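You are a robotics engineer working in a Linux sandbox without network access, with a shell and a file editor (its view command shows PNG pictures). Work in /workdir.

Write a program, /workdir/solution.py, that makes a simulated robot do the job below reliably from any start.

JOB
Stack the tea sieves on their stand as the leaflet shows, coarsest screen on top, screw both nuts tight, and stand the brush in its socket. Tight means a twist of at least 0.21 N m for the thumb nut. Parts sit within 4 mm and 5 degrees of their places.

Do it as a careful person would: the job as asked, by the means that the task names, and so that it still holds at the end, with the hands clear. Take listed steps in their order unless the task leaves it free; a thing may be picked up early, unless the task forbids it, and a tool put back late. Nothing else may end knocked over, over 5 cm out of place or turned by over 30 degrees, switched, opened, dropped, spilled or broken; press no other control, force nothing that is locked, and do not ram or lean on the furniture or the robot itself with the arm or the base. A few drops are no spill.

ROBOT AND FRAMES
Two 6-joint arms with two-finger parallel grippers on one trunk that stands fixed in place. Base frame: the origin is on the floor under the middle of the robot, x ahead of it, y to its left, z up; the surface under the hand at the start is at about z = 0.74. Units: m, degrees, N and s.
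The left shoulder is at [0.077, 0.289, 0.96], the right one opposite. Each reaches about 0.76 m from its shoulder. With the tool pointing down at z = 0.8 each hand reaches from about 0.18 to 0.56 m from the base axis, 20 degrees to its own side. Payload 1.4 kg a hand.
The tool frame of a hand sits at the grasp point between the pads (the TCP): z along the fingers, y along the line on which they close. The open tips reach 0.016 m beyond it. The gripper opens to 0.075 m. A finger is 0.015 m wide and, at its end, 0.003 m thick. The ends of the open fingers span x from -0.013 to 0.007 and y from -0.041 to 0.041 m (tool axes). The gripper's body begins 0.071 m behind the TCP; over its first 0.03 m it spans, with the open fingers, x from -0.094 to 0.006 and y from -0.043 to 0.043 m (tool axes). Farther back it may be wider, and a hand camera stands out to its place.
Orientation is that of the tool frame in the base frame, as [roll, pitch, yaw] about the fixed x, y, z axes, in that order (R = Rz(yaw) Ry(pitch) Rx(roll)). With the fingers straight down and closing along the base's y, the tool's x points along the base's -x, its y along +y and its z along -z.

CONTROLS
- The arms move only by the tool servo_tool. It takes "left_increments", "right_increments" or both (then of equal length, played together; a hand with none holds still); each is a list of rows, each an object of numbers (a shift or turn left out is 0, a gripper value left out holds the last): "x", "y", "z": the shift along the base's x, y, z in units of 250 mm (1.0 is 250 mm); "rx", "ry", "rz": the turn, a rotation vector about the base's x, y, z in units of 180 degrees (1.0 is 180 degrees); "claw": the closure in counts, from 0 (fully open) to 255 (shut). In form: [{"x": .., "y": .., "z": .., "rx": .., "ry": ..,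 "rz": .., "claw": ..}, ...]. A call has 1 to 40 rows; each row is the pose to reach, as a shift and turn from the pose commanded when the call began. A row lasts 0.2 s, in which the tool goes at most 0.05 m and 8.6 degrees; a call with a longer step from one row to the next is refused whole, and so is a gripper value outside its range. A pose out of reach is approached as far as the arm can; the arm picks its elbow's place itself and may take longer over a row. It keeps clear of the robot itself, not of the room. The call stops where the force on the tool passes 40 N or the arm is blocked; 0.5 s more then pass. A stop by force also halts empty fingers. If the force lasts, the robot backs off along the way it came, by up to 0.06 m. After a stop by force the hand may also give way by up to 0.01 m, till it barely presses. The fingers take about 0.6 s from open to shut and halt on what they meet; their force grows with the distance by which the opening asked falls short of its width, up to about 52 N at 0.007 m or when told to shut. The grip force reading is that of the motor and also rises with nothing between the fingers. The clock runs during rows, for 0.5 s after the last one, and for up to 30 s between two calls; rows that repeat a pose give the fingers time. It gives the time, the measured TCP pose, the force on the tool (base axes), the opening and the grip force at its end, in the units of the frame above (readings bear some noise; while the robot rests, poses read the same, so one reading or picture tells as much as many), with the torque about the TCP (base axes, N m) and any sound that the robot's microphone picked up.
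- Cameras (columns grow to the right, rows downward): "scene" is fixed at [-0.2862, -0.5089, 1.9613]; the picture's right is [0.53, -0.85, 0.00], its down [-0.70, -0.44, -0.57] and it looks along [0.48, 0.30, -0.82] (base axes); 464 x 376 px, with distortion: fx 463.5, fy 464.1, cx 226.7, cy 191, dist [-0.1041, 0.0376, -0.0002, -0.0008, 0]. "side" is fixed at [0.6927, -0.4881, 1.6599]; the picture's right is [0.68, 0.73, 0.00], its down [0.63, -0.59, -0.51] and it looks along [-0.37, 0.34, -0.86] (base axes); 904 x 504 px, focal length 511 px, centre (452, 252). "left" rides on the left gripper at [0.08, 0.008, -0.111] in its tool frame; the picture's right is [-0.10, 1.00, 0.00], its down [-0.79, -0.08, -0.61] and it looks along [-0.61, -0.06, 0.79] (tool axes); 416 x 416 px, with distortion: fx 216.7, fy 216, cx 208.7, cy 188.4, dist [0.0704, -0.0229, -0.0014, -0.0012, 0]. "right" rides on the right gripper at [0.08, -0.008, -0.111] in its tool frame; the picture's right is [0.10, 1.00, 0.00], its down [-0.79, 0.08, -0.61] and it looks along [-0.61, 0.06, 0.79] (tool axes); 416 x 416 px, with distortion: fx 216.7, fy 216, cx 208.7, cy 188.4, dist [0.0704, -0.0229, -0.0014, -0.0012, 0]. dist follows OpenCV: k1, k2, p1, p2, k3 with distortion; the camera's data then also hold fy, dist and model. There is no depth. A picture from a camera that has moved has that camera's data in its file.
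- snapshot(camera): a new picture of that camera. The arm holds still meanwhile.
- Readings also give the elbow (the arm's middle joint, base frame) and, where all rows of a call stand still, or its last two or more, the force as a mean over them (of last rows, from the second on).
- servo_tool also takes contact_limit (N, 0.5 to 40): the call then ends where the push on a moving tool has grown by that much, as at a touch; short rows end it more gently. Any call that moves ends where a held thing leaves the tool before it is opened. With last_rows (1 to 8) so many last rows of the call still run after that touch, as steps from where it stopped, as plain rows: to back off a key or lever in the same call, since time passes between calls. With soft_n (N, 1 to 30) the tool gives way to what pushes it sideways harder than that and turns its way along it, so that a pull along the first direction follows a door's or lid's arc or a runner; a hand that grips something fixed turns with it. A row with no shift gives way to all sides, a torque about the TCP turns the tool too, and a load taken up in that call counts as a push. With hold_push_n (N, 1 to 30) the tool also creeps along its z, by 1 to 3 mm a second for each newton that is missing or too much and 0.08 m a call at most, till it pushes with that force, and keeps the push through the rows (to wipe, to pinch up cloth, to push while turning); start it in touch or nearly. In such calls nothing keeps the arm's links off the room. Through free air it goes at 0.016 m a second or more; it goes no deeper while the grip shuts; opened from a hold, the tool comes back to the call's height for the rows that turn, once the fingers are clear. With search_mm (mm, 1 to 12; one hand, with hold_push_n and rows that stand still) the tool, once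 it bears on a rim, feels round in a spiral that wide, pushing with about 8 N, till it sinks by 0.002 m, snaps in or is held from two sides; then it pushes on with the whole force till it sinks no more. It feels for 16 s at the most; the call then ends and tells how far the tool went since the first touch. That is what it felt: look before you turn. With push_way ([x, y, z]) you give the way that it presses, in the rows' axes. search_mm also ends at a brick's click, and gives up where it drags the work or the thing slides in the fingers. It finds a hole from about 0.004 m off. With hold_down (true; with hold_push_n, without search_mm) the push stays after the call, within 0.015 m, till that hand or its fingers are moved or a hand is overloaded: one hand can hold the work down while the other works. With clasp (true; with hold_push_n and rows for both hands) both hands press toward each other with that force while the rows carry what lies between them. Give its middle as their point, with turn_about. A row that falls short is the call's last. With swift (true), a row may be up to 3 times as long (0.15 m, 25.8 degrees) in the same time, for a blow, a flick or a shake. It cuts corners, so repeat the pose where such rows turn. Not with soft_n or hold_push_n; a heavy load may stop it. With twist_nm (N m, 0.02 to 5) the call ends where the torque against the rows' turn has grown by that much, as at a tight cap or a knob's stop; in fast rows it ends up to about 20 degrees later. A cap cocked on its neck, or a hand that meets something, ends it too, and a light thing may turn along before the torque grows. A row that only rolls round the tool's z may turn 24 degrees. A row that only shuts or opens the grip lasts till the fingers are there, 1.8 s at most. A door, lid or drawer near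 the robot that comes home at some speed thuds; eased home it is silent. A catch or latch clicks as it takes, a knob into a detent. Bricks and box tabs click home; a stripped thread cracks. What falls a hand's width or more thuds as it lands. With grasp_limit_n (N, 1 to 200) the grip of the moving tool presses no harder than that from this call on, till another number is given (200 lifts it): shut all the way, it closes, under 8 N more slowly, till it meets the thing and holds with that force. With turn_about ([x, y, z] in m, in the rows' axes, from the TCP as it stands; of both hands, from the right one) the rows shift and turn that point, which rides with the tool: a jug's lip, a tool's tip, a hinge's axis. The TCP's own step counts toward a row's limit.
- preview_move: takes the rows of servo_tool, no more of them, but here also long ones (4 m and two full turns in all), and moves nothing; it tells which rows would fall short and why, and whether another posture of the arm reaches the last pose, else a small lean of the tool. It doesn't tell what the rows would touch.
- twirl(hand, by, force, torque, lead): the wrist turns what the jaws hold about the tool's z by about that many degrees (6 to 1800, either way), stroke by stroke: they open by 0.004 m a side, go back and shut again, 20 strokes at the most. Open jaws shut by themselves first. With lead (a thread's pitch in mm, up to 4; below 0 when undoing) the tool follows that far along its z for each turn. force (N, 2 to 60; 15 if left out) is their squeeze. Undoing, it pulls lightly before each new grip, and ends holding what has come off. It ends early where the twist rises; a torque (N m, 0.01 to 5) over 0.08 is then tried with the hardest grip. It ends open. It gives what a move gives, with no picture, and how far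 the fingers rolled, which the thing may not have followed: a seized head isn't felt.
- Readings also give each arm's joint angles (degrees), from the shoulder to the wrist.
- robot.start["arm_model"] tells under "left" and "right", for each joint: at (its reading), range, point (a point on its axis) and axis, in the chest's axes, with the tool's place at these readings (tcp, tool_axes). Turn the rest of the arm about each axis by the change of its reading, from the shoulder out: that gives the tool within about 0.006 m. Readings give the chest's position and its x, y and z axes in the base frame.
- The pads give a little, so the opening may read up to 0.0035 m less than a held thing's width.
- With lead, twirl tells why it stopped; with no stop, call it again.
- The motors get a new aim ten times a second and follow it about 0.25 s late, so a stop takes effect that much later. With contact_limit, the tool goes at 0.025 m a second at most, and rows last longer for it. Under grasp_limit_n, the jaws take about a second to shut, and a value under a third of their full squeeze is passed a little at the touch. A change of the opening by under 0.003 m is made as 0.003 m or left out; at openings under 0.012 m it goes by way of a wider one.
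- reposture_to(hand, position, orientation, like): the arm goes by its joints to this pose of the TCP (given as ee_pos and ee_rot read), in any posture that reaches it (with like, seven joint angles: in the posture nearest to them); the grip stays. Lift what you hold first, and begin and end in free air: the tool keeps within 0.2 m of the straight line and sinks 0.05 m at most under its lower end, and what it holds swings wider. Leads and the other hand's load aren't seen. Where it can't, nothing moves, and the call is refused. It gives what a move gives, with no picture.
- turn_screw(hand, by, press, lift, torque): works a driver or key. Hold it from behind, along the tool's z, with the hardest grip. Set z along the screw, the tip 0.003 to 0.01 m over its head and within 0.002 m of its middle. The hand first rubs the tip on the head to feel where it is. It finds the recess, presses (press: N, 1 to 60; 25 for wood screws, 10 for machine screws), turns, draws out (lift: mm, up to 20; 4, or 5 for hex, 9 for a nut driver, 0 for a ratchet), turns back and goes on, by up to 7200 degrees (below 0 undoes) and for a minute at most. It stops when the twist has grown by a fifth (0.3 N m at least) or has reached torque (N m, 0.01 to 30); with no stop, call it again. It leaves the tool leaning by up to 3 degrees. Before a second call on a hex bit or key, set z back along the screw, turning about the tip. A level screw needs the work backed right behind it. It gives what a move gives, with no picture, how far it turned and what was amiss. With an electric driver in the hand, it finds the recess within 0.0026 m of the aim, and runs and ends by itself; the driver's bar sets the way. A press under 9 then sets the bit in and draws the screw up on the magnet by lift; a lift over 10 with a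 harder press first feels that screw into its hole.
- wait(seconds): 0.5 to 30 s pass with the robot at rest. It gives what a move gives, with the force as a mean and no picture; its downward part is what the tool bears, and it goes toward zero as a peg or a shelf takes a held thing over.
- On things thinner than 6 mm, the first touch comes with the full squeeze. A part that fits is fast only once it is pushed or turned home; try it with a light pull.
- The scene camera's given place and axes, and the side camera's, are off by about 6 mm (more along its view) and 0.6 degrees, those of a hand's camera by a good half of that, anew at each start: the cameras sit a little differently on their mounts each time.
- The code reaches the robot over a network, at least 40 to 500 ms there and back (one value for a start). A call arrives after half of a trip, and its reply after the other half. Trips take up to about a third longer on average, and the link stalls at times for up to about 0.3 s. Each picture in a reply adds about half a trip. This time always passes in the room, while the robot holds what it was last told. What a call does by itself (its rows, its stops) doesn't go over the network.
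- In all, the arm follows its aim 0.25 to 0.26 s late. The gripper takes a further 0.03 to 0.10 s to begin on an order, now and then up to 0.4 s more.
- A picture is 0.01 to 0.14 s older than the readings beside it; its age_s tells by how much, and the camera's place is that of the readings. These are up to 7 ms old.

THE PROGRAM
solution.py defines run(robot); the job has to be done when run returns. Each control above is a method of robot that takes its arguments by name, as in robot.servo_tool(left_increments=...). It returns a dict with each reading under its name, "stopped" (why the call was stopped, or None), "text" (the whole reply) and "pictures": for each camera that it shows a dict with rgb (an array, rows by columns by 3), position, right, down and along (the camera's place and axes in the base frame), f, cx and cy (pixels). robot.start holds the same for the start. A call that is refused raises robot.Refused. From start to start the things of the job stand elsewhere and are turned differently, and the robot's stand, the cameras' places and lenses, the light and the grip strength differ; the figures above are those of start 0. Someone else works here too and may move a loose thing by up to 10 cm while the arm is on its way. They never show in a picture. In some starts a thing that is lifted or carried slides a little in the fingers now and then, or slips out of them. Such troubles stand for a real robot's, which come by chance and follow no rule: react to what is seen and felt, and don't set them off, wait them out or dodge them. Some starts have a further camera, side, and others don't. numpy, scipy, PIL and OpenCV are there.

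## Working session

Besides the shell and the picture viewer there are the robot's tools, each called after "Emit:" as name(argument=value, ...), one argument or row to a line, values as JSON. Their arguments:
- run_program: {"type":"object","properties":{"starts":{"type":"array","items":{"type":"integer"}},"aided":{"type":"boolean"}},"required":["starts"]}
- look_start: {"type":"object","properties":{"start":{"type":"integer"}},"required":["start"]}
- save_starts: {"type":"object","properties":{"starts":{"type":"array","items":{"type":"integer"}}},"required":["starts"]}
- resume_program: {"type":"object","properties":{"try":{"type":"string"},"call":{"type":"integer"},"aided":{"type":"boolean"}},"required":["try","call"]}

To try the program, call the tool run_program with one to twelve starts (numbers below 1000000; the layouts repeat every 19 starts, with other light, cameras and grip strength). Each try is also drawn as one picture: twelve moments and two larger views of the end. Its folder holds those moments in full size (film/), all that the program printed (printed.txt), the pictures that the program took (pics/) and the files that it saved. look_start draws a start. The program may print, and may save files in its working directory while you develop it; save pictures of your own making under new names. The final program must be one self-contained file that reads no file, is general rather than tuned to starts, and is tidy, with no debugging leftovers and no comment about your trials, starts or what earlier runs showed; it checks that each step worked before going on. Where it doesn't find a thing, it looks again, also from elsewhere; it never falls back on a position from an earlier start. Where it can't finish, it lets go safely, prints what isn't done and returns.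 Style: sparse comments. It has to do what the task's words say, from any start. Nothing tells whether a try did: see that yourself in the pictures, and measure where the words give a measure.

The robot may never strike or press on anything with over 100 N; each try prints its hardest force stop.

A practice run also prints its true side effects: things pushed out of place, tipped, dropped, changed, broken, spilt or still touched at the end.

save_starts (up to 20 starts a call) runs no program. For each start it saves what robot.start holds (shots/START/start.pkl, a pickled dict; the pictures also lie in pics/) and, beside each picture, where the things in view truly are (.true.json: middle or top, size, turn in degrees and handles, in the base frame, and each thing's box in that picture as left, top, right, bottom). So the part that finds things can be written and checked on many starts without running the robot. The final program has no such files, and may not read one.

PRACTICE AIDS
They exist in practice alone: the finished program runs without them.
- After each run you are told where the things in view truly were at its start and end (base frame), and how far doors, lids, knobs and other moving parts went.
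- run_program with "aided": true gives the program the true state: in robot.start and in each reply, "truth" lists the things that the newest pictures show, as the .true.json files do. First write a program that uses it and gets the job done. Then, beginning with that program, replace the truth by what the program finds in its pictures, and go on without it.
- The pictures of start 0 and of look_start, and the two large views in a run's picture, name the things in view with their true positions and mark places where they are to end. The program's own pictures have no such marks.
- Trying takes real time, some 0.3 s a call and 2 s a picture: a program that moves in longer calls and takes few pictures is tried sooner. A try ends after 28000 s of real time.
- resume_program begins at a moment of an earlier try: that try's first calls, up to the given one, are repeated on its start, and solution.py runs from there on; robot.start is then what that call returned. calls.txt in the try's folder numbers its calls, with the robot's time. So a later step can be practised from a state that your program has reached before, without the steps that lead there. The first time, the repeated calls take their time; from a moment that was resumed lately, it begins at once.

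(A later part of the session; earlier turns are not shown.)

```bash
cd /workdir && cat src/a_geom.py src/b_shapes.py
```

```text
"""Stacks the tea sieves on their stand, clamps them and stands the brush in its socket."""
import itertools
import re

import cv2
import numpy as np
from scipy.sparse.csgraph import dijkstra
from scipy.spatial.transform import Rotation

HANDS = ("left", "right")
SIDE = {"left": 1, "right": -1}
TABLE = 0.74
UP = np.array([0.0, 0.0, 1.0])


# ---------------------------------------------------------------- geometry

def turn(axis, angle):
    """Rotation matrices about a coordinate axis; the angle (radians) may be an array."""
    c, s = np.cos(angle), np.sin(angle)
    i, j = (axis + 1) % 3, (axis + 2) % 3
    R = np.zeros(np.shape(angle) + (3, 3))
    R[..., axis, axis] = 1
    R[..., i, i], R[..., i, j], R[..., j, i], R[..., j, j] = c, -s, s, c
    return R


def rigid(p=(0, 0, 0), R=np.eye(3)):
    p = np.asarray(p, float)
    T = np.zeros(np.broadcast_shapes(p.shape[:-1], R.shape[:-2]) + (4, 4))
    T[..., :3, :3], T[..., :3, 3], T[..., 3, 3] = R, p, 1
    return T


def inverse(T):
    R = np.swapaxes(T[..., :3, :3], -1, -2)
    return rigid(-(R @ T[..., :3, 3:])[..., 0], R)


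def apply(T, points):
    return np.asarray(points) @ T[:3, :3].T + T[:3, 3]


def twist(v):
    v = np.array(v, float)
    return rigid(v[..., :3], Rotation.from_rotvec(v[..., 3:]).as_matrix())


def untwist(T):
    return np.concatenate([T[..., :3, 3], rotvec(T)], -1)


def adjoint(T):
    R = T[:3, :3]
    return np.block([[R, np.cross(T[:3, 3], R.T).T], [np.zeros((3, 3)), R]])


def spread(mm, degrees):
    """Covariance of a twist, from its deviations along and about each axis."""
    return np.diag(np.r_[np.broadcast_to(mm, 3) / 1000, np.radians(np.broadcast_to(degrees, 3))] ** 2 + 1e-14)


def rotvec(R):
    return Rotation.from_matrix(R[..., :3, :3]).as_rotvec()


def shifted(T, d):
    return rigid(d) @ T


def raised(T, dz):
    return shifted(T, UP * dz)


def turned_about(T, point, R):
    return rigid(point, R) @ shifted(T, -np.asarray(point))


def yaw_of(T):
    return np.arctan2(T[1, 0], T[0, 0])


def tilt_of(T):
    return np.degrees(np.arccos(np.clip(T[2, 2], -1, 1)))


def wrap(angle):
    return (angle + np.pi) % (2 * np.pi) - np.pi


def unit(v):
    return v / (np.linalg.norm(v, axis=-1, keepdims=True) + 1e-12)


def pointing(azimuth, tilt, lean=0.0):
    """Tool axes: fingers down, tipped ahead by tilt and sideways by lean, facing azimuth (degrees)."""
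    return turn(2, np.radians(azimuth)) @ turn(0, np.radians(lean)) @ turn(1, np.pi - np.radians(tilt))


def between(A, B, step=0.01, angle=4.0, least=1):
    """Poses on the straight way from A to B, without A."""
    d, r = B[:3, 3] - A[:3, 3], rotvec(B @ inverse(A))
    n = int(np.ceil(max(1, least, np.linalg.norm(d) / step, np.degrees(np.linalg.norm(r)) / angle)))
    u = np.arange(1, n + 1)[:, None] / n
    return rigid(A[:3, 3] + u * d, Rotation.from_rotvec(u * r).as_matrix() @ A[:3, :3])


# ---------------------------------------------------------------- arm kinematics

SHOULDER, UPPER_ARM, FOREARM, ELBOW_BEND, WRIST = 0.02, 0.264, 0.2523, np.radians(13.76), 0.074
WRIST_TO_TCP = np.array([0.044, 0.0, 0.166])
JOINT_LOW = np.radians([-140, -88, 13.76, -88, -88, -118])
JOINT_HIGH = np.radians([140, 118, 175, 88, 88, 118])


def arm_base(hand):
    return np.array([0.06, 0.3 * SIDE[hand], 0.96])


def forward(hand, q):
    """Tool poses for joint angles q (..., 6), signed alike for both arms."""
    a2, a3, a4 = q[..., 1], q[..., 1] + q[..., 2] - ELBOW_BEND, q[..., 1] + q[..., 2] + q[..., 3]
    r = SHOULDER + UPPER_ARM * np.sin(a2) + FOREARM * np.sin(a3) + WRIST * np.sin(a4)
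    z = UPPER_ARM * np.cos(a2) + FOREARM * np.cos(a3) + WRIST * np.cos(a4)
    R = turn(2, q[..., 0]) @ turn(1, a4) @ turn(0, q[..., 4]) @ turn(2, q[..., 5])
    wrist = np.stack([r * np.cos(q[..., 0]), r * np.sin(q[..., 0]), z], -1)
    return rigid(arm_base(hand) + wrist + R @ WRIST_TO_TCP, R)


def joints(hand, T):
    """Joint angles for tool poses; the elbow comes out beyond straight where a pose is too far."""
    w = T[..., :3, 3] - T[..., :3, :3] @ WRIST_TO_TCP - arm_base(hand)
    q1 = np.arctan2(w[..., 1], w[..., 0])
    R = turn(2, -q1) @ T[..., :3, :3]
    a4 = np.arctan2(R[..., 0, 2], R[..., 2, 2]) % (2 * np.pi)
    q5 = -np.arcsin(np.clip(R[..., 1, 2], -1, 1))
    q6 = np.arctan2(R[..., 1, 0], R[..., 1, 1])
    r = np.hypot(w[..., 0], w[..., 1]) - SHOULDER - WRIST * np.sin(a4)
    z = w[..., 2] - WRIST * np.cos(a4)
    c = (r * r + z * z - UPPER_ARM ** 2 - FOREARM ** 2) / (2 * UPPER_ARM * FOREARM)
    bend = np.arccos(np.clip(c, -1, 1)) - np.maximum(c - 1, 0)
    q2 = np.arctan2(r, z) - np.arctan2(FOREARM * np.sin(bend), UPPER_ARM + FOREARM * np.cos(bend))
    q3 = bend + ELBOW_BEND
    return np.stack([q1, q2, q3, a4 - q2 - q3, q5, q6], -1)


def read_pose(reply, hand):
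    R = Rotation.from_euler("xyz", reply[hand + "_ee_rot"], degrees=True).as_matrix()
    return rigid(reply[hand + "_ee_pos"], R)


# ---------------------------------------------------------------- shapes
# A part's origin is the middle of its underside. An edge's colour is its Lab step from outside to inside.

LIGHT, DARK, ANY = (1, 0, 0), (-1, 0, 0), (0, 0, 0)
GREEN, WOOD, BROWN, BRASS = (0, -1, -0.5), (0, -0.5, 1), (-0.4, 0.1, 1), (0, -0.3, 1)
NEAR, FAR = 1, -1
STUDS = np.array([[0.08, 0.0], [-0.08, 0.0]])
SOCKET, HOLDER = np.array([0.078, -0.0465]), np.array([0.085, -0.031])
TRAY_FLOOR = 0.004


class Circle:
    def __init__(self, z, r, colour, facing=0, at=(0, 0)):
        self.centre, self.r, self.colour, self.facing = np.array([*at, z]), r, colour, facing

    def marks(self, eye, spacing):
        """Points on the edge, with the ways along it and out of it."""
        a = np.linspace(0, 2 * np.pi, max(12, int(2 * np.pi * self.r / spacing)), endpoint=False)
        out = np.stack([np.cos(a), np.sin(a), 0 * a], -1)
        return self.centre + self.r * out, np.cross(UP, out), out


class Flanks:
    facing = 0

    def __init__(self, low, high, r, colour, at=(0, 0)):
        self.low, self.high, self.r, self.colour, self.at = low, high, r, colour, np.array([*at, 0])

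    def marks(self, eye, spacing):
        d = eye - self.at
        away = np.hypot(d[0], d[1])
        n = max(3, int((self.high - self.low) / spacing * away / np.hypot(away, d[2] - self.high)))
        a = np.arctan2(d[1], d[0]) + np.repeat([1, -1], n) * np.arccos(min(self.r / away, 1))
        out = np.stack([np.cos(a), np.sin(a), 0 * a], -1)
        z = np.tile(self.low + (np.arange(n) + 0.5) / n * (self.high - self.low), 2)
        return self.at + self.r * out + z[:, None] * UP, np.tile(UP, (2 * n, 1)), out


class Seam:
    """The near half of a change of colour round a shaft, with the outside below."""
    facing = 0

    def __init__(self, z, r, colour):
        self.z, self.r, self.colour = z, r, colour

    def marks(self, eye, spacing):
        a = np.arctan2(eye[1], eye[0]) + np.linspace(-0.9, 0.9, max(3, int(2 * self.r / spacing)))
        way = np.stack([np.cos(a), np.sin(a), 0 * a], -1)
        return self.r * way + self.z * UP, np.cross(UP, way), np.tile(-UP, (len(a), 1))


class Line:
    def __init__(self, a, b, out, colour, facing=0):
        self.a, self.b, self.out, self.colour, self.facing = np.array(a), np.array(b), out, colour, facing

    def marks(self, eye, spacing):
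        n = max(2, int(np.linalg.norm(self.b - self.a) / spacing))
        u = (np.arange(n)[:, None] + 0.5) / n
        return self.a + u * (self.b - self.a), np.tile(unit(self.b - self.a), (n, 1)), np.tile(self.out, (n, 1))


def rectangle(a, b, z, colour, facing=0, corner=0.003):
    return [edge for s in (1, -1) for edge in (
        Line((s * a, corner - b, z), (s * a, b - corner, z), (s, 0, 0), colour, facing),
        Line((corner - a, s * b, z), (a - corner, s * b, z), (0, s, 0), colour, facing))]


class Tube:
    def __init__(self, low, high, outer, inner=-1.0, at=(0, 0)):
        self.low, self.high, self.outer, self.inner, self.at = low, high, outer, inner, np.array(at)

    def distance(self, p):
        r = np.hypot(p[..., 0] - self.at[0], p[..., 1] - self.at[1])
        return beyond(np.maximum(r - self.outer, self.inner - r),
                      np.maximum(p[..., 2] - self.high, self.low - p[..., 2]))

    def balls(self):
        if self.outer < 0.012:
            return np.array([(*self.at, z, self.outer) for z in np.arange(self.low + self.outer, self.high, 0.008)])
        return np.array([(self.outer * np.cos(a), self.outer * np.sin(a), z, 0) for z in (self.low, self.high)
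                         for a in np.arange(0, 2 * np.pi, 0.012 / self.outer)])

    def blocks(self, p, way, start, end, pad):
        t = (np.array([[self.low - pad], [self.high + pad]]) - p[:, 2]) / way[:, 2]
        a, b = np.maximum(t.min(0), start), np.minimum(t.max(0), end)
        q, e = p[:, :2] - self.at, way[:, :2]
        nearest = np.clip(-(q * e).sum(1) / (e * e).sum(1), a, b)
        r = np.linalg.norm(q + e * np.stack([nearest, a, b])[..., None], axis=-1)
        return (b > a) & (r[0] < self.outer + pad) & (r[1:].max(0) > self.inner - pad)


class Box:
    def __init__(self, low, high):
        self.low, self.high = np.array(low), np.array(high)

    def distance(self, p):
        d = np.maximum(p - self.high, self.low - p)
        return beyond(beyond(d[..., 0], d[..., 1]), d[..., 2])

    def balls(self):
        r = (self.high[2] - self.low[2]) / 2
        x, y = (np.linspace(self.low[k] + r, self.high[k] - r, n) for k, n in ((0, 19), (1, 3)))
        return np.array([(a, b, self.low[2] + r, r) for a in x for b in y])

    def blocks(self, p, way, start, end, pad):
        t = np.stack([self.low - pad - p, self.high + pad - p]) / way
        return np.minimum(t.max(0).min(1), end) > np.maximum(t.min(0).max(1), start)


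def beyond(a, b):
    return np.hypot(np.maximum(a, 0), np.maximum(b, 0)) + np.minimum(np.maximum(a, b), 0)


class Shape:
    """Edges and solids of a part. rest is its height over the table at first, sure a convincing likeness, telling the
    numbers of the edges that tell which way round it stands, and tumbles the tilts at which it may land after a fall."""

    def __init__(self, radius, height, edges, solids, faint=(), rest=TRAY_FLOOR, sure=0.42, round_=True, telling=range(99),
                 tumbles=(0, 0, 10, 20, 32)):
        self.radius, self.height, self.solids = radius, height, solids
        self.edges, self.clear_edges = [*edges, *faint], len(edges)
        self.rest, self.sure, self.round, self.telling, self.tumbles = rest, sure, round_, telling, tumbles

    def tipped(self, tilt):
        """The part tipped over on its length or, if it isn't round, its width, with its middle above the origin."""
        T = rigid(R=turn(int(self.round), np.radians(tilt))) @ rigid(-UP * self.height / 2)
        return raised(T, 100 - min(solid.distance(apply(inverse(T), -100 * UP)) for solid in self.solids))

    def outline(self, eye, spacing):
        """Marks seen from eye: place, way along (the inside to its left), colour, edge number, whether it must show."""
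        parts = []
        for k, edge in enumerate(self.edges):
            p, along, out = edge.marks(eye, spacing)
            to_eye = unit(eye - p)
            keep = ((out * to_eye).sum(1) - 0.05) * edge.facing * to_eye[:, 2] >= 0
            along = along * np.where((np.cross(out, along) * to_eye).sum(1) < 0, -1, 1)[:, None]
            colour = unit(np.array(edge.colour, float))
            parts.append(np.c_[p, along, np.tile([*colour, k, k < self.clear_edges], (len(p), 1))][keep])
        return np.concatenate(parts)

    def hides(self, eye, p, pad):
        length = np.linalg.norm(eye - p, axis=1)
        way = (eye - p) / length[:, None] + 1e-9
        start = 0.003 if pad <= 0 else 0.002 + pad
        return np.any([np.zeros(len(p), bool)] + [s.blocks(p, way, start, length, pad) for s in self.solids], 0)


def rim(z):
    return [Circle(z - 0.0008, 0.051, LIGHT, NEAR), Circle(z - 0.0002, 0.0506, LIGHT, FAR),
            Circle(z - 0.0002, 0.0474, ANY, NEAR), Circle(z - 0.0008, 0.047, DARK, FAR)]


def screen(colour):
    return Shape(0.0452, 0.024,
                 [Circle(0.0055, 0.0452, colour, FAR), Circle(0.003, 0.0452, colour, NEAR),
                  Circle(0.0055, 0.0385, -np.array(colour), NEAR), Circle(0.024, 0.0063, colour, FAR),
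                  Flanks(0.008, 0.023, 0.0063, colour)],
                 [Tube(0, 0.005, 0.0452), Tube(0, 0.024, 0.0063)])


def bar(colour, rest):
    return Shape(0.098, 0.01,
                 rectangle(0.096, 0.019, 0.01, colour, FAR) + rectangle(0.096, 0.019, 0.0, colour, NEAR)
                 + [Circle(0.01, 0.0122, (-1, 0, -0.5))] + [Circle(0.01, 0.0046, DARK, 0, at) for at in STUDS],
                 [Box((-0.096, -0.019, 0), (0.096, 0.019, 0.01))], rest=rest, sure=0.33, round_=False)


def tray(a, b, pink=(0, 1, -0.6)):
    rims = [Box(*np.sort([(s * x, s * y, 0), (s * a, s * b, 0.0115)], 0))
            for s in (1, -1) for x, y in ((a - 0.004, -b), (-a, b - 0.004))]
    blocks = [Box((x - 0.004, 0.002, 0), (x + 0.004, 0.048, 0.016)) for x in (-0.05, 0.05)]
    return Shape(np.hypot(a, b), 0.024,
                 rectangle(a, b, 0.012, pink, FAR, 0.014) + rectangle(a, b, 0.007, pink, NEAR, 0.014)
                 + [Flanks(0.006, 0.023, 0.012, WOOD, HOLDER), Circle(0.024, 0.012, WOOD, FAR, HOLDER),
                    Circle(0.004, 0.012, WOOD, NEAR, HOLDER)],
                 [Box((-a, -b, 0), (a, b, TRAY_FLOOR)), Tube(0, 0.024, 0.012, 0.0075, HOLDER), *rims, *blocks],
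                 rest=0.0, sure=0.3, round_=False, telling=range(8, 11), tumbles=())


SHAPES = {
    "tray": tray(0.1125, 0.0575),
    "stand": Shape(
        0.119, 0.17,
        rectangle(0.1, 0.065, 0.0093, GREEN, FAR) + rectangle(0.0995, 0.0645, 0.004, GREEN, NEAR)
        + [Circle(0.0143, 0.0527, DARK, FAR), Flanks(0.012, 0.032, 0.0118, (0, 1, 1), SOCKET),
           Circle(0.0343, 0.0118, (0.5, 1, 1), FAR, SOCKET), Circle(0.0343, 0.0075, DARK, 0, SOCKET)]
        + [edge for at in STUDS for edge in (
            Circle(0.015, 0.0074, (1, 1, 0), 0, at), Flanks(0.02, 0.075, 0.0039, ANY, at),
            Flanks(0.075, 0.138, 0.0039, ANY, at), Circle(0.147, 0.0068, ANY, FAR, at),
            Flanks(0.152, 0.168, 0.0038, ANY, at), Circle(0.17, 0.003, ANY, FAR, at))],
        [Box((-0.1, -0.065, 0), (0.1, 0.065, 0.009)), Tube(0, 0.0343, 0.0118, 0.0075, SOCKET)]
        + [solid for at in STUDS for solid in (Tube(0, 0.17, 0.0039, at=at), Tube(0.143, 0.147, 0.0068, at=at))],
        [Circle(0.0143, 0.0565, LIGHT, NEAR), Circle(0.01, 0.0565, DARK, NEAR), Circle(0.0143, 0.0527, DARK, NEAR)],
        rest=0.0, sure=0.28, round_=False, telling=range(9, 12), tumbles=()),
    "pan": Shape(0.051, 0.03, rim(0.03), [Tube(0, 0.0295, 0.051, 0.047), Tube(0, 0.002, 0.051)],
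                 [Flanks(0.003, 0.027, 0.051, ANY)], sure=0.38),
    "ring": Shape(0.051, 0.042, rim(0.042) + [Circle(0.011, 0.0377, (-1, 0, -1))],
                  [Tube(0.008, 0.0415, 0.051, 0.047), Tube(0, 0.011, 0.046, 0.038)],
                  [Flanks(0.01, 0.039, 0.051, ANY)]),
    "fine screen": screen((0, 0.4, -1)),
    "medium screen": screen((0.3, 0, 1)),
    "coarse screen": screen((0, 1, 0.6)),
    "lid": Shape(0.051, 0.034,
                 [Circle(0.011, 0.051, ANY), Flanks(0.014, 0.032, 0.0076, DARK),
                  Circle(0.0335, 0.0076, DARK, FAR), Circle(0.012, 0.0076, DARK, NEAR)],
                 [Tube(0.008, 0.011, 0.051), Tube(0, 0.011, 0.046), Tube(0.01, 0.0335, 0.0076)], sure=0.5),
    "bar": bar(ANY, 0.0),
    "bar on blocks": bar(WOOD, 0.016),
    "nut": Shape(0.0145, 0.016,
                 [Circle(0.016, 0.0145, BRASS, FAR), Circle(0.006, 0.0145, BRASS, NEAR), Flanks(0.007, 0.015, 0.0145, BRASS),
                  Circle(0.016, 0.004, DARK), Circle(0.0, 0.004, DARK), Circle(0.0, 0.009, LIGHT, FAR)],
                 [Tube(0.006, 0.016, 0.0145), Tube(0, 0.006, 0.009)],
                 [Circle(0.016, 0.0143, ANY, NEAR), Circle(0.0, 0.009, ANY, NEAR)], tumbles=(0, 25, 47, 47, 90, 90, 150, 180)),
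    "brush": Shape(0.01, 0.101,
                   [Flanks(0.002, 0.03, 0.0069, ANY), Flanks(0.03, 0.063, 0.0069, ANY), Circle(0.0005, 0.0066, ANY, NEAR),
                    Flanks(0.066, 0.076, 0.0072, ANY), Seam(0.065, 0.0071, (0.2, -0.4, -1)), Seam(0.077, 0.0071, (-1, 0, 1))],
                   [Tube(0, 0.077, 0.0068), Tube(0.077, 0.101, 0.0085)], sure=0.33, tumbles=(0, 80, 88, 90, 92, 100)),
}

PLINTH = Box((-0.07, -0.44, 0.8), (0.165, 0.44, 0.86))
ARM_FEET = [Tube(0.86, 1.0, 0.068, at=arm_base(hand)[:2]) for hand in HANDS]

# A finger in the tool's frame: z, x of its back, thickness.
FINGER = np.array([[0.016, -0.003, 0.003], [0.004, -0.016, 0.005], [-0.016, -0.036, 0.008],
                   [-0.036, -0.058, 0.016], [-0.046, -0.092, 0.021], [-0.07, -0.092, 0.023]])
FINGER_FRONT, OPEN = 0.006, 0.075


def open_fingers():
    z, x = [0.0135, 0.008, 0.0, -0.01, -0.02, -0.03], [-0.0065, -0.0112, -0.0183, -0.0248, -0.0311, -0.0375]
    back = np.c_[x, np.full(6, OPEN / 2), z]
    z, y = [0.0135, 0.006, -0.004, -0.016, -0.028, -0.04], [0.0009, 0.0027, 0.0044, 0.0067, 0.0118, 0.0168]
    front = np.c_[np.full(6, FINGER_FRONT), OPEN / 2 + np.array(y), z]
    tip = np.array([[0.0027, OPEN / 2 + 0.0005, 0.016], [0.0027, OPEN / 2 + 0.002, 0.016]])
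    return Shape(0.06, 0, [Line(a * (1, s, 1), b * (1, s, 1), np.multiply(out, (1, s, 1)), DARK)
                           for line, out in ((back, (-1, -1, 0)), (front, (0, 1, 0)), (tip, (0, 0, 1)))
                           for a, b in zip(line, line[1:]) for s in (1, -1)], [], round_=False)
```

```bash
cd /workdir && cat src/c_vision.py
```

```text
# ---------------------------------------------------------------- pictures

MARK_SPACING = 3.5
RANDOM = np.random.default_rng(0)


def camera_pose(shot):
    axes = np.stack([shot["right"], shot["down"], shot["along"]], 1)
    return rigid(shot["position"], Rotation.from_matrix(axes).as_matrix())


class Picture:
    def __init__(self, shot):
        self.focal = np.array([shot["f"], shot.get("fy", shot["f"])])
        self.centre = np.array([shot["cx"], shot["cy"]])
        self.lens = np.array(shot.get("dist", np.zeros(5)), float)
        self.lab = cv2.cvtColor(np.asarray(shot["rgb"], np.float32) / 255, cv2.COLOR_RGB2Lab)
        self.smooth = cv2.GaussianBlur(self.lab, (0, 0), 0.6)
        self.clear = np.zeros(self.lab.shape[:2], np.uint8)
        self.clear[3:-3, 3:-3] = 1
        self.slopes = {}

    def project(self, p):
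        z = np.maximum(p[..., 2], 0.001)
        x, y = np.clip(p[..., 0] / z, -1.6, 1.6), np.clip(p[..., 1] / z, -1.6, 1.6)
        k1, k2, p1, p2 = self.lens[:4]
        r = x * x + y * y
        g = 1 + r * (k1 + r * k2)
        return np.stack([x * g + 2 * p1 * x * y + p2 * (r + 2 * x * x),
                         y * g + p1 * (r + 2 * y * y) + 2 * p2 * x * y], -1) * self.focal + self.centre

    def index(self, uv):
        rows, columns = self.clear.shape
        i = np.rint(uv).astype(np.int32)
        return np.clip(i[..., 1], 0, rows - 1) * columns + np.clip(i[..., 0], 0, columns - 1)

    def shows(self, p):
        return (self.clear.ravel()[self.index(self.project(p))] > 0) & (p[..., 2] > 0.03)

    def blind(self, p, pad):
        """Leaves out the hull of some points."""
        hull = cv2.convexHull(np.rint(self.project(p)).astype(np.int32))
        cv2.fillPoly(self.clear, [hull], 0)
        cv2.polylines(self.clear, [hull], True, 0, 2 * pad + 1)

    def edges_at(self, T, marks):
        """Pixels and outward normals of a part's marks at poses T in the camera's frame."""
        R = np.swapaxes(T[..., :3, :3], -1, -2)
        p = marks[:, :3] @ R + T[..., None, :3, 3]
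        uv = self.project(p)
        along = unit(self.project(p + 0.0005 * marks[:, 3:6] @ R) - uv)
        return uv, np.stack([-along[..., 1], along[..., 0]], -1)

    def likeness(self, T, marks, blur):
        """How well the picture's slopes agree with a part's edges at each of the poses T."""
        if blur not in self.slopes:
            soft = cv2.GaussianBlur(self.lab, (0, 0), blur)
            g = np.concatenate([cv2.Sobel(soft, -1, 1, 0), cv2.Sobel(soft, -1, 0, 1)], -1) * (blur * 2.5 / 8)
            g *= self.clear[..., None] / (np.linalg.norm(g, axis=-1, keepdims=True) + 7)
            self.slopes[blur] = g.reshape(-1, 6)
        uv, n = self.edges_at(T, marks)
        g, n = self.slopes[blur][self.index(uv)], n.astype(np.float32)
        inward = -(g[..., :3] * n[..., :1] + g[..., 3:] * n[..., 1:])
        fit = np.einsum("nmc,mc->nm", inward, marks[:, 6:9].astype(np.float32))
        fit *= np.abs(fit) / (np.linalg.norm(inward, axis=-1) + 0.02)
        plain = ~marks[:, 6:9].any(1)
        if plain.any():
            g, n = g[:, plain], n[:, plain]
            along = g[..., :3] * n[..., 1:] - g[..., 3:] * n[..., :1]
            fit[:, plain] = np.linalg.norm(inward[:, plain], axis=-1) - np.linalg.norm(along, axis=-1)
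        number = marks[:, 9].astype(int)
        weight = np.bincount(number)[number] ** -0.5
        return fit @ (weight / weight.sum())

    def nearest_edges(self, uv, n, colours, reach):
        """Offsets along the normals to the best edge of each colour, and its strength."""
        steps = np.arange(-reach - 1, reach + 1.01, 0.5)
        line = uv[:, None] + n[:, None] * steps[:, None]
        across = np.stack([-n[:, 1], n[:, 0]], -1)[:, None]
        profile = np.mean([cv2.remap(self.smooth, (line + across * k).astype(np.float32), None, cv2.INTER_LINEAR,
                                     borderMode=cv2.BORDER_REPLICATE) for k in (-1.2, 0, 1.2)], 0)
        step = profile[:, :-2] - profile[:, 2:]
        s = np.where(colours.any(1)[:, None], np.einsum("msc,mc->ms", step, colours), np.linalg.norm(step, axis=2))
        steps = steps[2:-2]
        peak = np.where((s[:, 1:-1] >= s[:, :-2]) & (s[:, 1:-1] >= s[:, 2:]), np.maximum(s[:, 1:-1], 0), 0)
        j, i = (peak * np.exp(-(steps / reach) ** 2)).argmax(1), np.arange(len(uv))
        a, b, c = s[i, j], s[i, j + 1], s[i, j + 2]
        return steps[j] + np.clip(0.25 * (a - c) / np.minimum(a - 2 * b + c, -1e-6), -0.5, 0.5), peak[i, j]

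    def sensitivity(self, T, marks, n):
        """Pixels that each mark moves along its normal for a small twist of the part."""
        p = apply(T, marks[:, :3])
        uv = self.project(p)
        g = np.stack([((self.project(p + 1e-5 * e) - uv) * n).sum(1) for e in T[:3, :3].T], -1) / 1e-5
        return np.c_[g, np.cross(marks[:, :3], g)]


def thinned(marks, most):
    return marks[np.linspace(0, len(marks) - 1, min(most, len(marks))).astype(int)]


def likenesses(picture, shape, poses, blur):
    """The likeness of a part at many poses in the camera's frame; a part that isn't round is judged by its top."""
    eyes, views = inverse(poses)[:, :3, 3], np.zeros(len(poses))
    if shape.round:
        poses = poses @ rigid(R=turn(2, np.arctan2(eyes[:, 1], eyes[:, 0])))
        eyes = np.c_[np.hypot(eyes[:, 0], eyes[:, 1]), views, eyes[:, 2]]
        views = np.rint(np.arctan2(eyes[:, 0], eyes[:, 2] - shape.height / 2) / 0.2)
    score = np.zeros(len(poses))
    for view in np.unique(views):
        if shape.round:
            eye = np.median(eyes[views == view], 0)
            marks = shape.outline(eye, 0.003)
            marks = marks[~shape.hides(eye, marks[:, :3], -0.0004) & (marks[:, 10] > 0)]
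        else:
            marks = Shape(0, 0, [Line(e.a, e.b, e.out, e.colour) for e in shape.edges[:4]], []).outline(UP, 0.005)
        for part in np.array_split(np.flatnonzero(views == view), np.sum(views == view) // 4000 + 1) if len(marks) > 12 else ():
            score[part] = picture.likeness(poses[part], thinned(marks, 48), blur)
    return score


def draw_twists(covariance, count):
    value, axes = np.linalg.eigh(covariance)
    return RANDOM.standard_normal((count, 6)) * np.sqrt(np.maximum(value, 0)) @ axes.T


def best_twist(picture, T, marks, covariance):
    """Searches from coarse to fine, within the covariance, for the twist that fits the part to the picture."""
    marks = thinned(marks[marks[:, 10] > 0], 110)
    A = picture.sensitivity(T, marks, picture.edges_at(T, marks)[1])
    seen = A.T @ A / len(A)
    pixels = np.sqrt(np.trace(seen @ covariance))
    if pixels < 0.7:
        return np.zeros(6)
    stiffness = np.linalg.inv(covariance)
    tries = np.r_[np.zeros((1, 6)), 1.3 * draw_twists(covariance, int(np.clip(40 * pixels ** 2, 200, 2500)))]
    for blur in (4, 2.5, 2.5, 1.5, 1.5, 1, 1):
        if blur > max(pixels, 1):
            continue
        doubt = np.einsum("ni,ij,nj->n", tries, stiffness, tries)
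        best = tries[np.argsort(0.004 * doubt - picture.likeness(T @ twist(tries), marks, blur))[:12]]
        near = np.linalg.inv(stiffness + seen * 6 / blur ** 2)
        tries = np.r_[best, np.repeat(best, 25, 0) + draw_twists(near, 25 * len(best))]
    return best[0]


class Match:
    """The fit of a part's edges to a picture, as evidence on the twist from its expected pose T."""

    def __init__(self, picture, T, covariance, marks_at):
        self.quality, self.likeness, self.count, self.surprise = 0.0, 0.0, 0, np.inf
        self.expected, self.twist, marks = T, np.zeros(6), marks_at(T)
        if marks[:, 10].sum() < 10:
            return
        x = best_twist(picture, T, marks, covariance)
        if np.abs(x[:3]).max() > 0.001 or np.abs(x[3:]).max() > 0.02:
            marks = marks_at(T @ twist(x))
            if marks[:, 10].sum() < 10:
                return
        own = marks[:, 9:10] == np.unique(marks[:, 9])
        bias = np.hypot(0.25, 0.00015 * picture.focal[0] / np.linalg.norm(T[:3, 3]))
        for reach in (3, 2, 2, 1.5):
            uv, n = picture.edges_at(T @ twist(x), marks)
            offset, strength = picture.nearest_edges(uv, n, marks[:, 6:9], reach)
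            A = picture.sensitivity(T @ twist(x), marks, n)
            wanted, miss = offset + A @ x, offset
            for _ in range(3):
                w = np.clip(strength / 4, 0, 1) ** 2 / (1 + (miss / (0.35 * reach)) ** 2) ** 2 / 0.5 ** 2
                # Each edge may lie a little off as a whole, which caps what it can tell.
                shared = own * w[:, None]
                share = shared.T / (shared.sum(0) + bias ** -2)[:, None]
                weighted = A.T * w - (A.T @ shared) @ share
                self.information, self.pull = weighted @ A, weighted @ wanted
                x = covariance @ np.linalg.solve(np.eye(6) + self.information @ covariance, self.pull)
                miss = wanted - A @ x
                miss = miss - own @ (share @ miss)
        clear = marks[:, 10] > 0
        self.twist, self.count, self.edges = x, int(clear.sum()), marks[:, 9]
        self.hits = np.clip(strength / 2 - 0.3, 0, 1) * (np.abs(wanted - A @ x) < 0.7 + bias)
        # Faint edges count only where they show.
        self.quality = float(np.average(self.hits, weights=np.where(clear, 1, 0.3 * self.hits)))
        self.likeness = float(picture.likeness((T @ twist(x))[None], marks[clear], 1)[0])
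        self.surprise = float(x @ np.linalg.solve(covariance, x))

    def chi_square(self, covariance):
        """How much worse the edges fit if the pose is held to the given covariance."""
        x = covariance @ np.linalg.solve(np.eye(6) + self.information @ covariance, self.pull)
        d = x - self.twist
        return float(x @ np.linalg.solve(covariance, x) + d @ self.information @ d)
```

```bash
cd /workdir && cat src/d_world.py
```

```text
# ---------------------------------------------------------------- what is known of the arms and the parts

PARTS = ("stand", "pan", "ring", "ring", "ring", "fine screen", "medium screen", "coarse screen", "lid", "bar",
         "nut", "nut", "brush")
FIRST_SHAPE = {"bar": "bar on blocks"}
SHAPE_ERROR = spread(0.15, 0.1)
DRIFT = spread(0.7, 0.2)
JOLT = spread(4, 4)
SEATED_PLAY = spread((0.7, 0.7, 0.5), (2, 2, 0))
SLIP = spread((5, 0.7, 5), (2, 10, 2))


class Frame:
    """A pose that hangs on a parent's, with six slots in the world's Kalman filter."""

    def __init__(self, world, parent=None, local=np.eye(4), covariance=spread(0, 0)):
        self.world, self.slots = world, world.allot(self, 6)
        self.hang(parent, local, covariance)

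    def hang(self, parent, local, covariance):
        self.parent, self.local = parent, local
        self.world.P[self.slots], self.world.P[:, self.slots] = 0, 0
        self.doubt(covariance)

    def doubt(self, covariance):
        self.world.P[self.slots, self.slots] += covariance

    def pose(self):
        return self.parent.pose() @ self.local if self.parent else self.local

    def place(self):
        return self.pose()[:3, 3]

    def jacobian(self):
        J = self.parent.jacobian() if self.parent else np.zeros((6, len(self.world.P)))
        J[:, self.slots] += adjoint(self.pose())
        return J

    def absorb(self, change):
        self.local = self.local @ twist(change)


class Linkage:
    """The true tool pose for a reading: joint offsets, the mount's shift and tilt, and sag."""

    def __init__(self, world, hand, reading):
        self.world, self.hand, self.slots = world, hand, world.allot(self, 15)
        self.errors = np.r_[np.zeros(9), np.radians([0, -0.65, 0, 0.25, 0, 0.3])]
        deviation = np.r_[np.radians([0.6] * 3 + [2.8] * 3), 0.01, 0.005, 0.005, np.radians([0.4] * 3 + [0.25] * 3)]
        world.P[self.slots, self.slots] = np.diag(deviation ** 2)
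        self.q = joints(hand, reading)

    def bends(self, q, e):
        upper, fore, last = np.sin([q[..., 1], q[..., 1] + q[..., 2] - ELBOW_BEND, q[..., 1:4].sum(-1)])
        sag = e[..., 12:] * np.stack([upper + 0.7 * fore, fore, last], -1)
        return e[..., :6] + sag @ np.eye(6)[1:4]

    def mount(self, e):
        base = rigid(arm_base(self.hand))
        return base @ twist(e[..., 6:12]) @ inverse(base)

    def pose(self, e=None):
        e = self.errors if e is None else e
        return self.mount(e) @ forward(self.hand, self.q + self.bends(self.q, e))

    def joints_for(self, T):
        q = joints(self.hand, inverse(self.mount(self.errors)) @ T)
        return q - self.bends(q - self.errors[:6], self.errors)

    def jacobian(self):
        J = np.zeros((6, len(self.world.P)))
        J[:, self.slots] = untwist(self.pose(self.errors + 1e-5 * np.eye(15)) @ inverse(self.pose())).T / 1e-5
        return J

    def absorb(self, change):
        self.errors = self.errors + change


class Tool(Frame):
    def __init__(self, world, hand, start):
        self.hand, self.reading, self.opening = hand, read_pose(start, hand), start[hand + "_grip_width"]
        super().__init__(world, Linkage(world, hand, self.reading), np.eye(4), DRIFT)
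        self.mount = inverse(self.reading) @ camera_pose(start["pictures"][hand])
        self.camera = Frame(world, self, self.mount, spread((3, 3, 4), 0.35))
        self.fingers = Thing(world, "fingers", open_fingers(), self)
        self.finger_looks = 0

    def read(self, reading):
        """Takes a new reading; the part of the error that no model explains fades with the way gone."""
        step = untwist(inverse(self.reading) @ reading)
        self.reading, self.parent.q = reading, joints(self.hand, reading)
        keep = np.exp(-np.linalg.norm(step[:3]) / 0.06 - np.linalg.norm(step[3:]) / 0.3)
        self.local = twist(keep * untwist(self.local))
        self.world.P[self.slots] *= keep
        self.world.P[:, self.slots] *= keep
        self.doubt((1 - keep ** 2) * DRIFT)

    def joints_for(self, T):
        return self.parent.joints_for(T @ inverse(self.local))


class Thing(Frame):
    def __init__(self, world, name, shape, parent=None):
        super().__init__(world, parent)
        self.name, self.shape = name, shape
        self.known = self.seen = False
        self.lost, self.match, self.seats = True, None, []

    def move_to(self, parent, covariance):
        self.hang(parent, inverse(parent.pose()) @ self.pose() if parent else self.pose(), covariance)

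    def held(self):
        return isinstance(self.parent, Tool)

    def middle(self):
        return apply(self.pose(), UP * self.shape.height / 2)

    def may_have_fallen(self):
        return self.known and bool(self.shape.tumbles)

    def in_own_axes(self, covariance):
        """Carries the covariance of a twist over from the parent's frame."""
        G = adjoint(inverse(self.local))
        return G @ covariance @ G.T


class World:
    def __init__(self, start):
        self.P, self.owners = np.zeros((0, 0)), []
        self.tools = {hand: Tool(self, hand, start) for hand in HANDS}
        self.things = [Thing(self, name, SHAPES[FIRST_SHAPE.get(name, name)]) for name in (*PARTS, "tray")]
        *self.parts, self.tray = self.things
        self.stand, self.back, self.slack = self.things[0], 0.0, 0.0
        self.parts[-1].seats.append((self.tray, rigid((*HOLDER, TRAY_FLOOR))))
        self.plinth = Thing(self, "plinth", Shape(0.5, 0.86, [], [PLINTH]))

    def allot(self, owner, size):
        self.P = np.pad(self.P, (0, size))
        self.owners.append(owner)
        return slice(len(self.P) - size, len(self.P))

    def known(self):
        return [thing for thing in self.things if thing.known]

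    def picture(self, hand, shot):
        tool, picture = self.tools[hand], Picture(shot)
        tool.read(camera_pose(shot) @ inverse(tool.mount))
        picture.tool = tool
        if tool.opening > OPEN - 0.002 and tool.finger_looks < 3:
            tool.finger_looks += 1
            self.fuse(picture, tool.fingers, self.compare(picture, tool.fingers))
        to_camera = inverse(tool.camera.local)
        for side in (1, -1):
            for rows in (FINGER[:3], FINGER[2:]):
                picture.blind(apply(to_camera, [(x, side * (tool.opening / 2 + y), z) for z, back, thick in rows
                                                for x in (back, FINGER_FRONT) for y in (0, thick)]), 3)
        picture.clear[int(picture.project(apply(to_camera, [-0.094, 0, -0.046]))[1]):] = 0
        return picture

    def marks(self, picture, thing, T):
        """The marks of a thing that the camera can see if it lies at T in the camera's frame."""
        eye = inverse(T)[:3, 3]
        marks = thing.shape.outline(eye, MARK_SPACING * np.linalg.norm(eye) / picture.focal[0])
        marks = marks[picture.shows(apply(T, marks[:, :3]))]
        if thing is picture.tool.fingers:
            return marks
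        marks = marks[~thing.shape.hides(eye, marks[:, :3], -0.0004)]
        camera = picture.tool.camera.pose()
        for other in self.known() + [self.plinth]:
            if other is not thing and not (other.lost and other.known) and len(marks):
                back = inverse(other.pose()) @ camera
                marks = marks[~other.shape.hides(back[:3, 3], apply(back @ T, marks[:, :3]), 0.001)]
        return marks

    def relation(self, picture, thing):
        camera, T = picture.tool.camera, thing.pose()
        return inverse(camera.pose()) @ T, adjoint(inverse(T)) @ (thing.jacobian() - camera.jacobian())

    def expected(self, picture, thing):
        T, H = self.relation(picture, thing)
        return T, H @ self.P @ H.T + SHAPE_ERROR

    def compare(self, picture, thing, more=0.0):
        T, covariance = self.expected(picture, thing)
        return Match(picture, T, covariance + more, lambda T: self.marks(picture, thing, T))

    def share_shown(self, picture, thing):
        """The share of a thing's outline that is in the picture and not behind something else."""
        T = self.relation(picture, thing)[0]
        eye = inverse(T)[:3, 3]
        if T[2, 3] < 0 or np.linalg.norm(eye) > 0.5:
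            return 0.0
        whole = thing.shape.outline(eye, MARK_SPACING * np.linalg.norm(eye) / picture.focal[0])
        return len(self.marks(picture, thing, T)) / max(1, np.sum(~thing.shape.hides(eye, whole[:, :3], -0.0004)))

    def fuse(self, picture, thing, match):
        """An iterated Kalman update with a match."""
        if match.count == 0:
            return
        done = np.zeros(len(self.P))
        for _ in range(3):
            T, H = self.relation(picture, thing)
            shared = self.P @ H.T
            gain = shared @ np.linalg.inv(np.eye(6) + match.information @ (H @ shared + SHAPE_ERROR))
            change = gain @ (match.pull - match.information @ (untwist(inverse(match.expected) @ T) - H @ done))
            for owner in self.owners:
                owner.absorb((change - done)[owner.slots])
            small, done = np.abs(change - done).max() < 0.002, change
            if small:
                break
        self.P = self.P - gain @ match.information @ shared.T
        self.P = (self.P + self.P.T) / 2

    def track(self, picture):
        """Fits all known things in the picture, the stand first, and notes which are not where they were."""
        shown = {thing: self.share_shown(picture, thing) for thing in self.known()}
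        for thing in self.things:
            thing.seen, thing.match = False, None
        for thing in sorted(shown, key=lambda thing: -shown[thing] * thing.shape.radius):
            if shown[thing] < 0.12:
                continue
            match = self.compare(picture, thing)
            if match.count and (match.quality < 0.65 or match.surprise > 25) and shown[thing] > 0.3:
                jolt = thing.in_own_axes(SLIP) if thing.held() else JOLT
                jolted = self.compare(picture, thing, jolt)
                if (jolted.quality > max(match.quality + 0.17 * (match.surprise < 25) - 0.02, 0.7)
                        and jolted.likeness > 0.6 * thing.shape.sure):
                    match = jolted
                    if match.chi_square(self.expected(picture, thing)[1]) > 20:
                        thing.doubt(jolt)
                    match.surprise = 0
            thing.match = match
            thing.seen = match.quality > 0.6 and match.surprise < 30 and match.likeness > 0.4 * thing.shape.sure
            if thing.lost:
                thing.seen = thing.seen and match.quality > 0.75 and shown[thing] > 0.5
            if thing.seen:
                thing.lost = False
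                self.fuse(picture, thing, match)

    def discover(self, picture):
        """Looks over the whole picture for the things that are lost."""
        absent = set()
        for thing in sorted(self.things, key=lambda thing: (thing.name == "brush", thing is self.tray, thing.name == "pan")):
            if thing.lost and thing.shape not in absent and (self.stand.known or thing is self.stand):
                if not self.recognise(picture, thing):
                    absent.add(thing.shape)

    def recognise(self, picture, thing):
        shape, before = thing.shape, (thing.parent, thing.local)
        wide, spin = (4, 0) if shape.round else (12, 5)
        free = JOLT if thing.may_have_fallen() else spread((wide, wide, 0.7), (0.3, 0.3, spin))
        guesses = [(parent, local, SEATED_PLAY) for parent, local in thing.seats if parent.known]
        for T in self.candidates(picture, thing) if thing.known or not thing.seats else ():
            turned = [T] if shape.tumbles else [T, T @ rigid(R=turn(2, np.pi))]
            if thing.known and not shape.tumbles:
                turned = [max(turned, key=lambda T: T[:3, 0] @ thing.pose()[:3, 0])]
            guesses += [(None, T, free) for T in turned]
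        found = []
        for parent, T, covariance in guesses:
            thing.hang(parent, T, covariance)
            match = self.compare(picture, thing)
            thing.hang(parent, T @ twist(match.twist), covariance)
            if self.convinces(picture, thing, match):
                found.append((match.likeness + match.quality + 0.05 * bool(parent), parent, T, covariance, match))
        if not found:
            expected = not thing.known and thing.seats and guesses
            thing.hang(*(guesses[0] if expected else (*before, free)))
            thing.known = thing.known or bool(expected)
            return False
        _, parent, T, covariance, thing.match = max(found, key=lambda entry: entry[0])
        anywhere = spread((100, 100, 0), (0, 0, 6 * spin)) + thing.may_have_fallen() * spread(4, 4)
        thing.hang(parent, T, covariance + (parent is None) * anywhere)
        self.fuse(picture, thing, thing.match)
        self.back = max(self.back, thing.place()[0] + 0.1)
        thing.known, thing.seen, thing.lost = True, True, False
        return True

    def convinces(self, picture, thing, match):
        """Whether a match is good enough to find a lost thing by; less is asked where it was to be expected."""
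        asked = 0.7 if thing.parent or thing.known and thing is self.stand else 1
        if match.quality < 0.85 or match.likeness < asked * thing.shape.sure or match.count < asked * 15:
            return False
        telling = match.hits[np.isin(match.edges, thing.shape.telling) | thing.known]
        at_seat = any(np.linalg.norm((parent.pose() @ local - thing.pose())[:3, 3]) < 0.025 for parent, local in thing.seats)
        return (len(telling) >= 7 and telling.mean() > 0.6 and self.share_shown(picture, thing) > asked * 0.5
                and (at_seat or self.vacant(thing, thing.pose()[None])[0]) and not self.is_ring(picture, thing))

    def vacant(self, thing, poses):
        """Whether a thing can lie at poses without its foot being in another part."""
        foot = poses[:, :3, 3] + thing.shape.height * poses[:, :3, 2] * (poses[:, 2:3, 2] < 0) + UP * 0.002
        clear = np.ones(len(poses), bool)
        for other in self.parts:
            if not other.lost and thing is not self.tray:
                solid = other.shape.solids[0]
                solid = Tube(-0.01, solid.high, other.shape.radius) if other.shape.round else solid
                clear &= solid.distance(apply(inverse(other.pose()), foot)) > 0.001
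        return clear

    def levels(self, p):
        """The heights of the highest known things under points."""
        z = np.full(len(p), TABLE)
        for other in self.things:
            for solid in other.shape.solids if not other.lost else ():
                top = np.ravel(solid.high)[-1]
                under = solid.distance(apply(inverse(other.pose()), p) * (1, 1, 0) + UP * top) < 0.005
                z[under] = np.maximum(z[under], other.place()[2] + top)
        return z

    def is_ring(self, picture, thing):
        """Whether what looks like the pan shows a ring's ledge."""
        if thing.name != "pan":
            return False
        shape, thing.shape = thing.shape, SHAPES["ring"]
        match = self.compare(picture, thing, spread((10, 10, 0), 0))
        thing.shape = shape
        return match.quality > 0.85 and match.likeness > SHAPES["ring"].sure

    def guesses(self, picture, thing):
        """Poses all over the picture: upright on the table, or in any way and on anything if the thing may have fallen."""
        shape, fallen, centre = thing.shape, thing.may_have_fallen(), picture.tool.place()
        grid = np.arange(-0.3, 0.3, 0.003 if shape.radius < 0.02 else 0.005 if shape.round else 0.007)
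        p = np.stack(np.meshgrid(centre[0] + grid, centre[1] + grid, TABLE + shape.rest), -1).reshape(-1, 3)
        if fallen:
            high = np.c_[p[:, :2], self.levels(p)]
            p = np.r_[p, high[high[:, 2] > p[:, 2] + 0.004]]
        local = apply(inverse(picture.tool.camera.pose()), p + UP * min(shape.height, 0.03))
        p = p[(picture.shows(local) | (thing is self.tray)) & (np.linalg.norm(local, axis=1) < 0.5 - 0.08 * fallen)]
        p = np.repeat(p, (1 if shape.round else 3) * (8 if fallen else 1), 0)
        ways = np.array([shape.tipped(tilt) for tilt in (shape.tumbles if fallen else (0,))])
        poses = rigid(p, turn(2, RANDOM.uniform(0, 2 * np.pi, len(p)))) @ ways[RANDOM.integers(len(ways), size=len(p))]
        askew = [parent.pose() @ local @ rigid(UP * 0.005) @ twist(draw_twists(spread(6, 8), 2000)) for parent, local in thing.seats]
        return np.concatenate([poses[self.vacant(thing, poses)], *askew])

    def candidates(self, picture, thing):
        """The likeliest poses for a thing, sifted from coarse to fine."""
        shape, fallen, poses, best = thing.shape, thing.may_have_fallen(), self.guesses(picture, thing), []
        size = max(shape.radius, shape.height / 2 * shape.round)
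        freedom = np.array([1, 1, fallen, fallen, fallen, not shape.round]) * np.repeat([1, 1.5 / size], 3)
        for blur, keep, jitter in ((2.5 if shape.round else 5, 25, 0.003), (2.5, 10, 0.002), (1.5, 7, 0.001), (1, 7, 0)):
            if len(poses) == 0:
                break
            score = likenesses(picture, shape, inverse(picture.tool.camera.pose()) @ poses, blur)
            order, groups = np.argsort(-score)[:3000], []
            while len(order) and len(groups) < 6 + 6 * fallen:
                near = np.linalg.norm(poses[order, :2, 3] - poses[order[0], :2, 3], axis=1) < min(size, 0.04)
                near &= poses[order, :3, 2] @ poses[order[0], :3, 2] > 0.85
                groups.append(order[near][:keep])
                order = order[~near]
            best = [poses[group[0]] for group in groups[:4 + 3 * fallen] if score[group[0]] > 0.3 * shape.sure]
            poses = np.repeat(poses[np.concatenate(groups)], 12 + 12 * fallen, 0)
            poses = poses @ twist(RANDOM.standard_normal((len(poses), 6)) * jitter * freedom)
        return best
```

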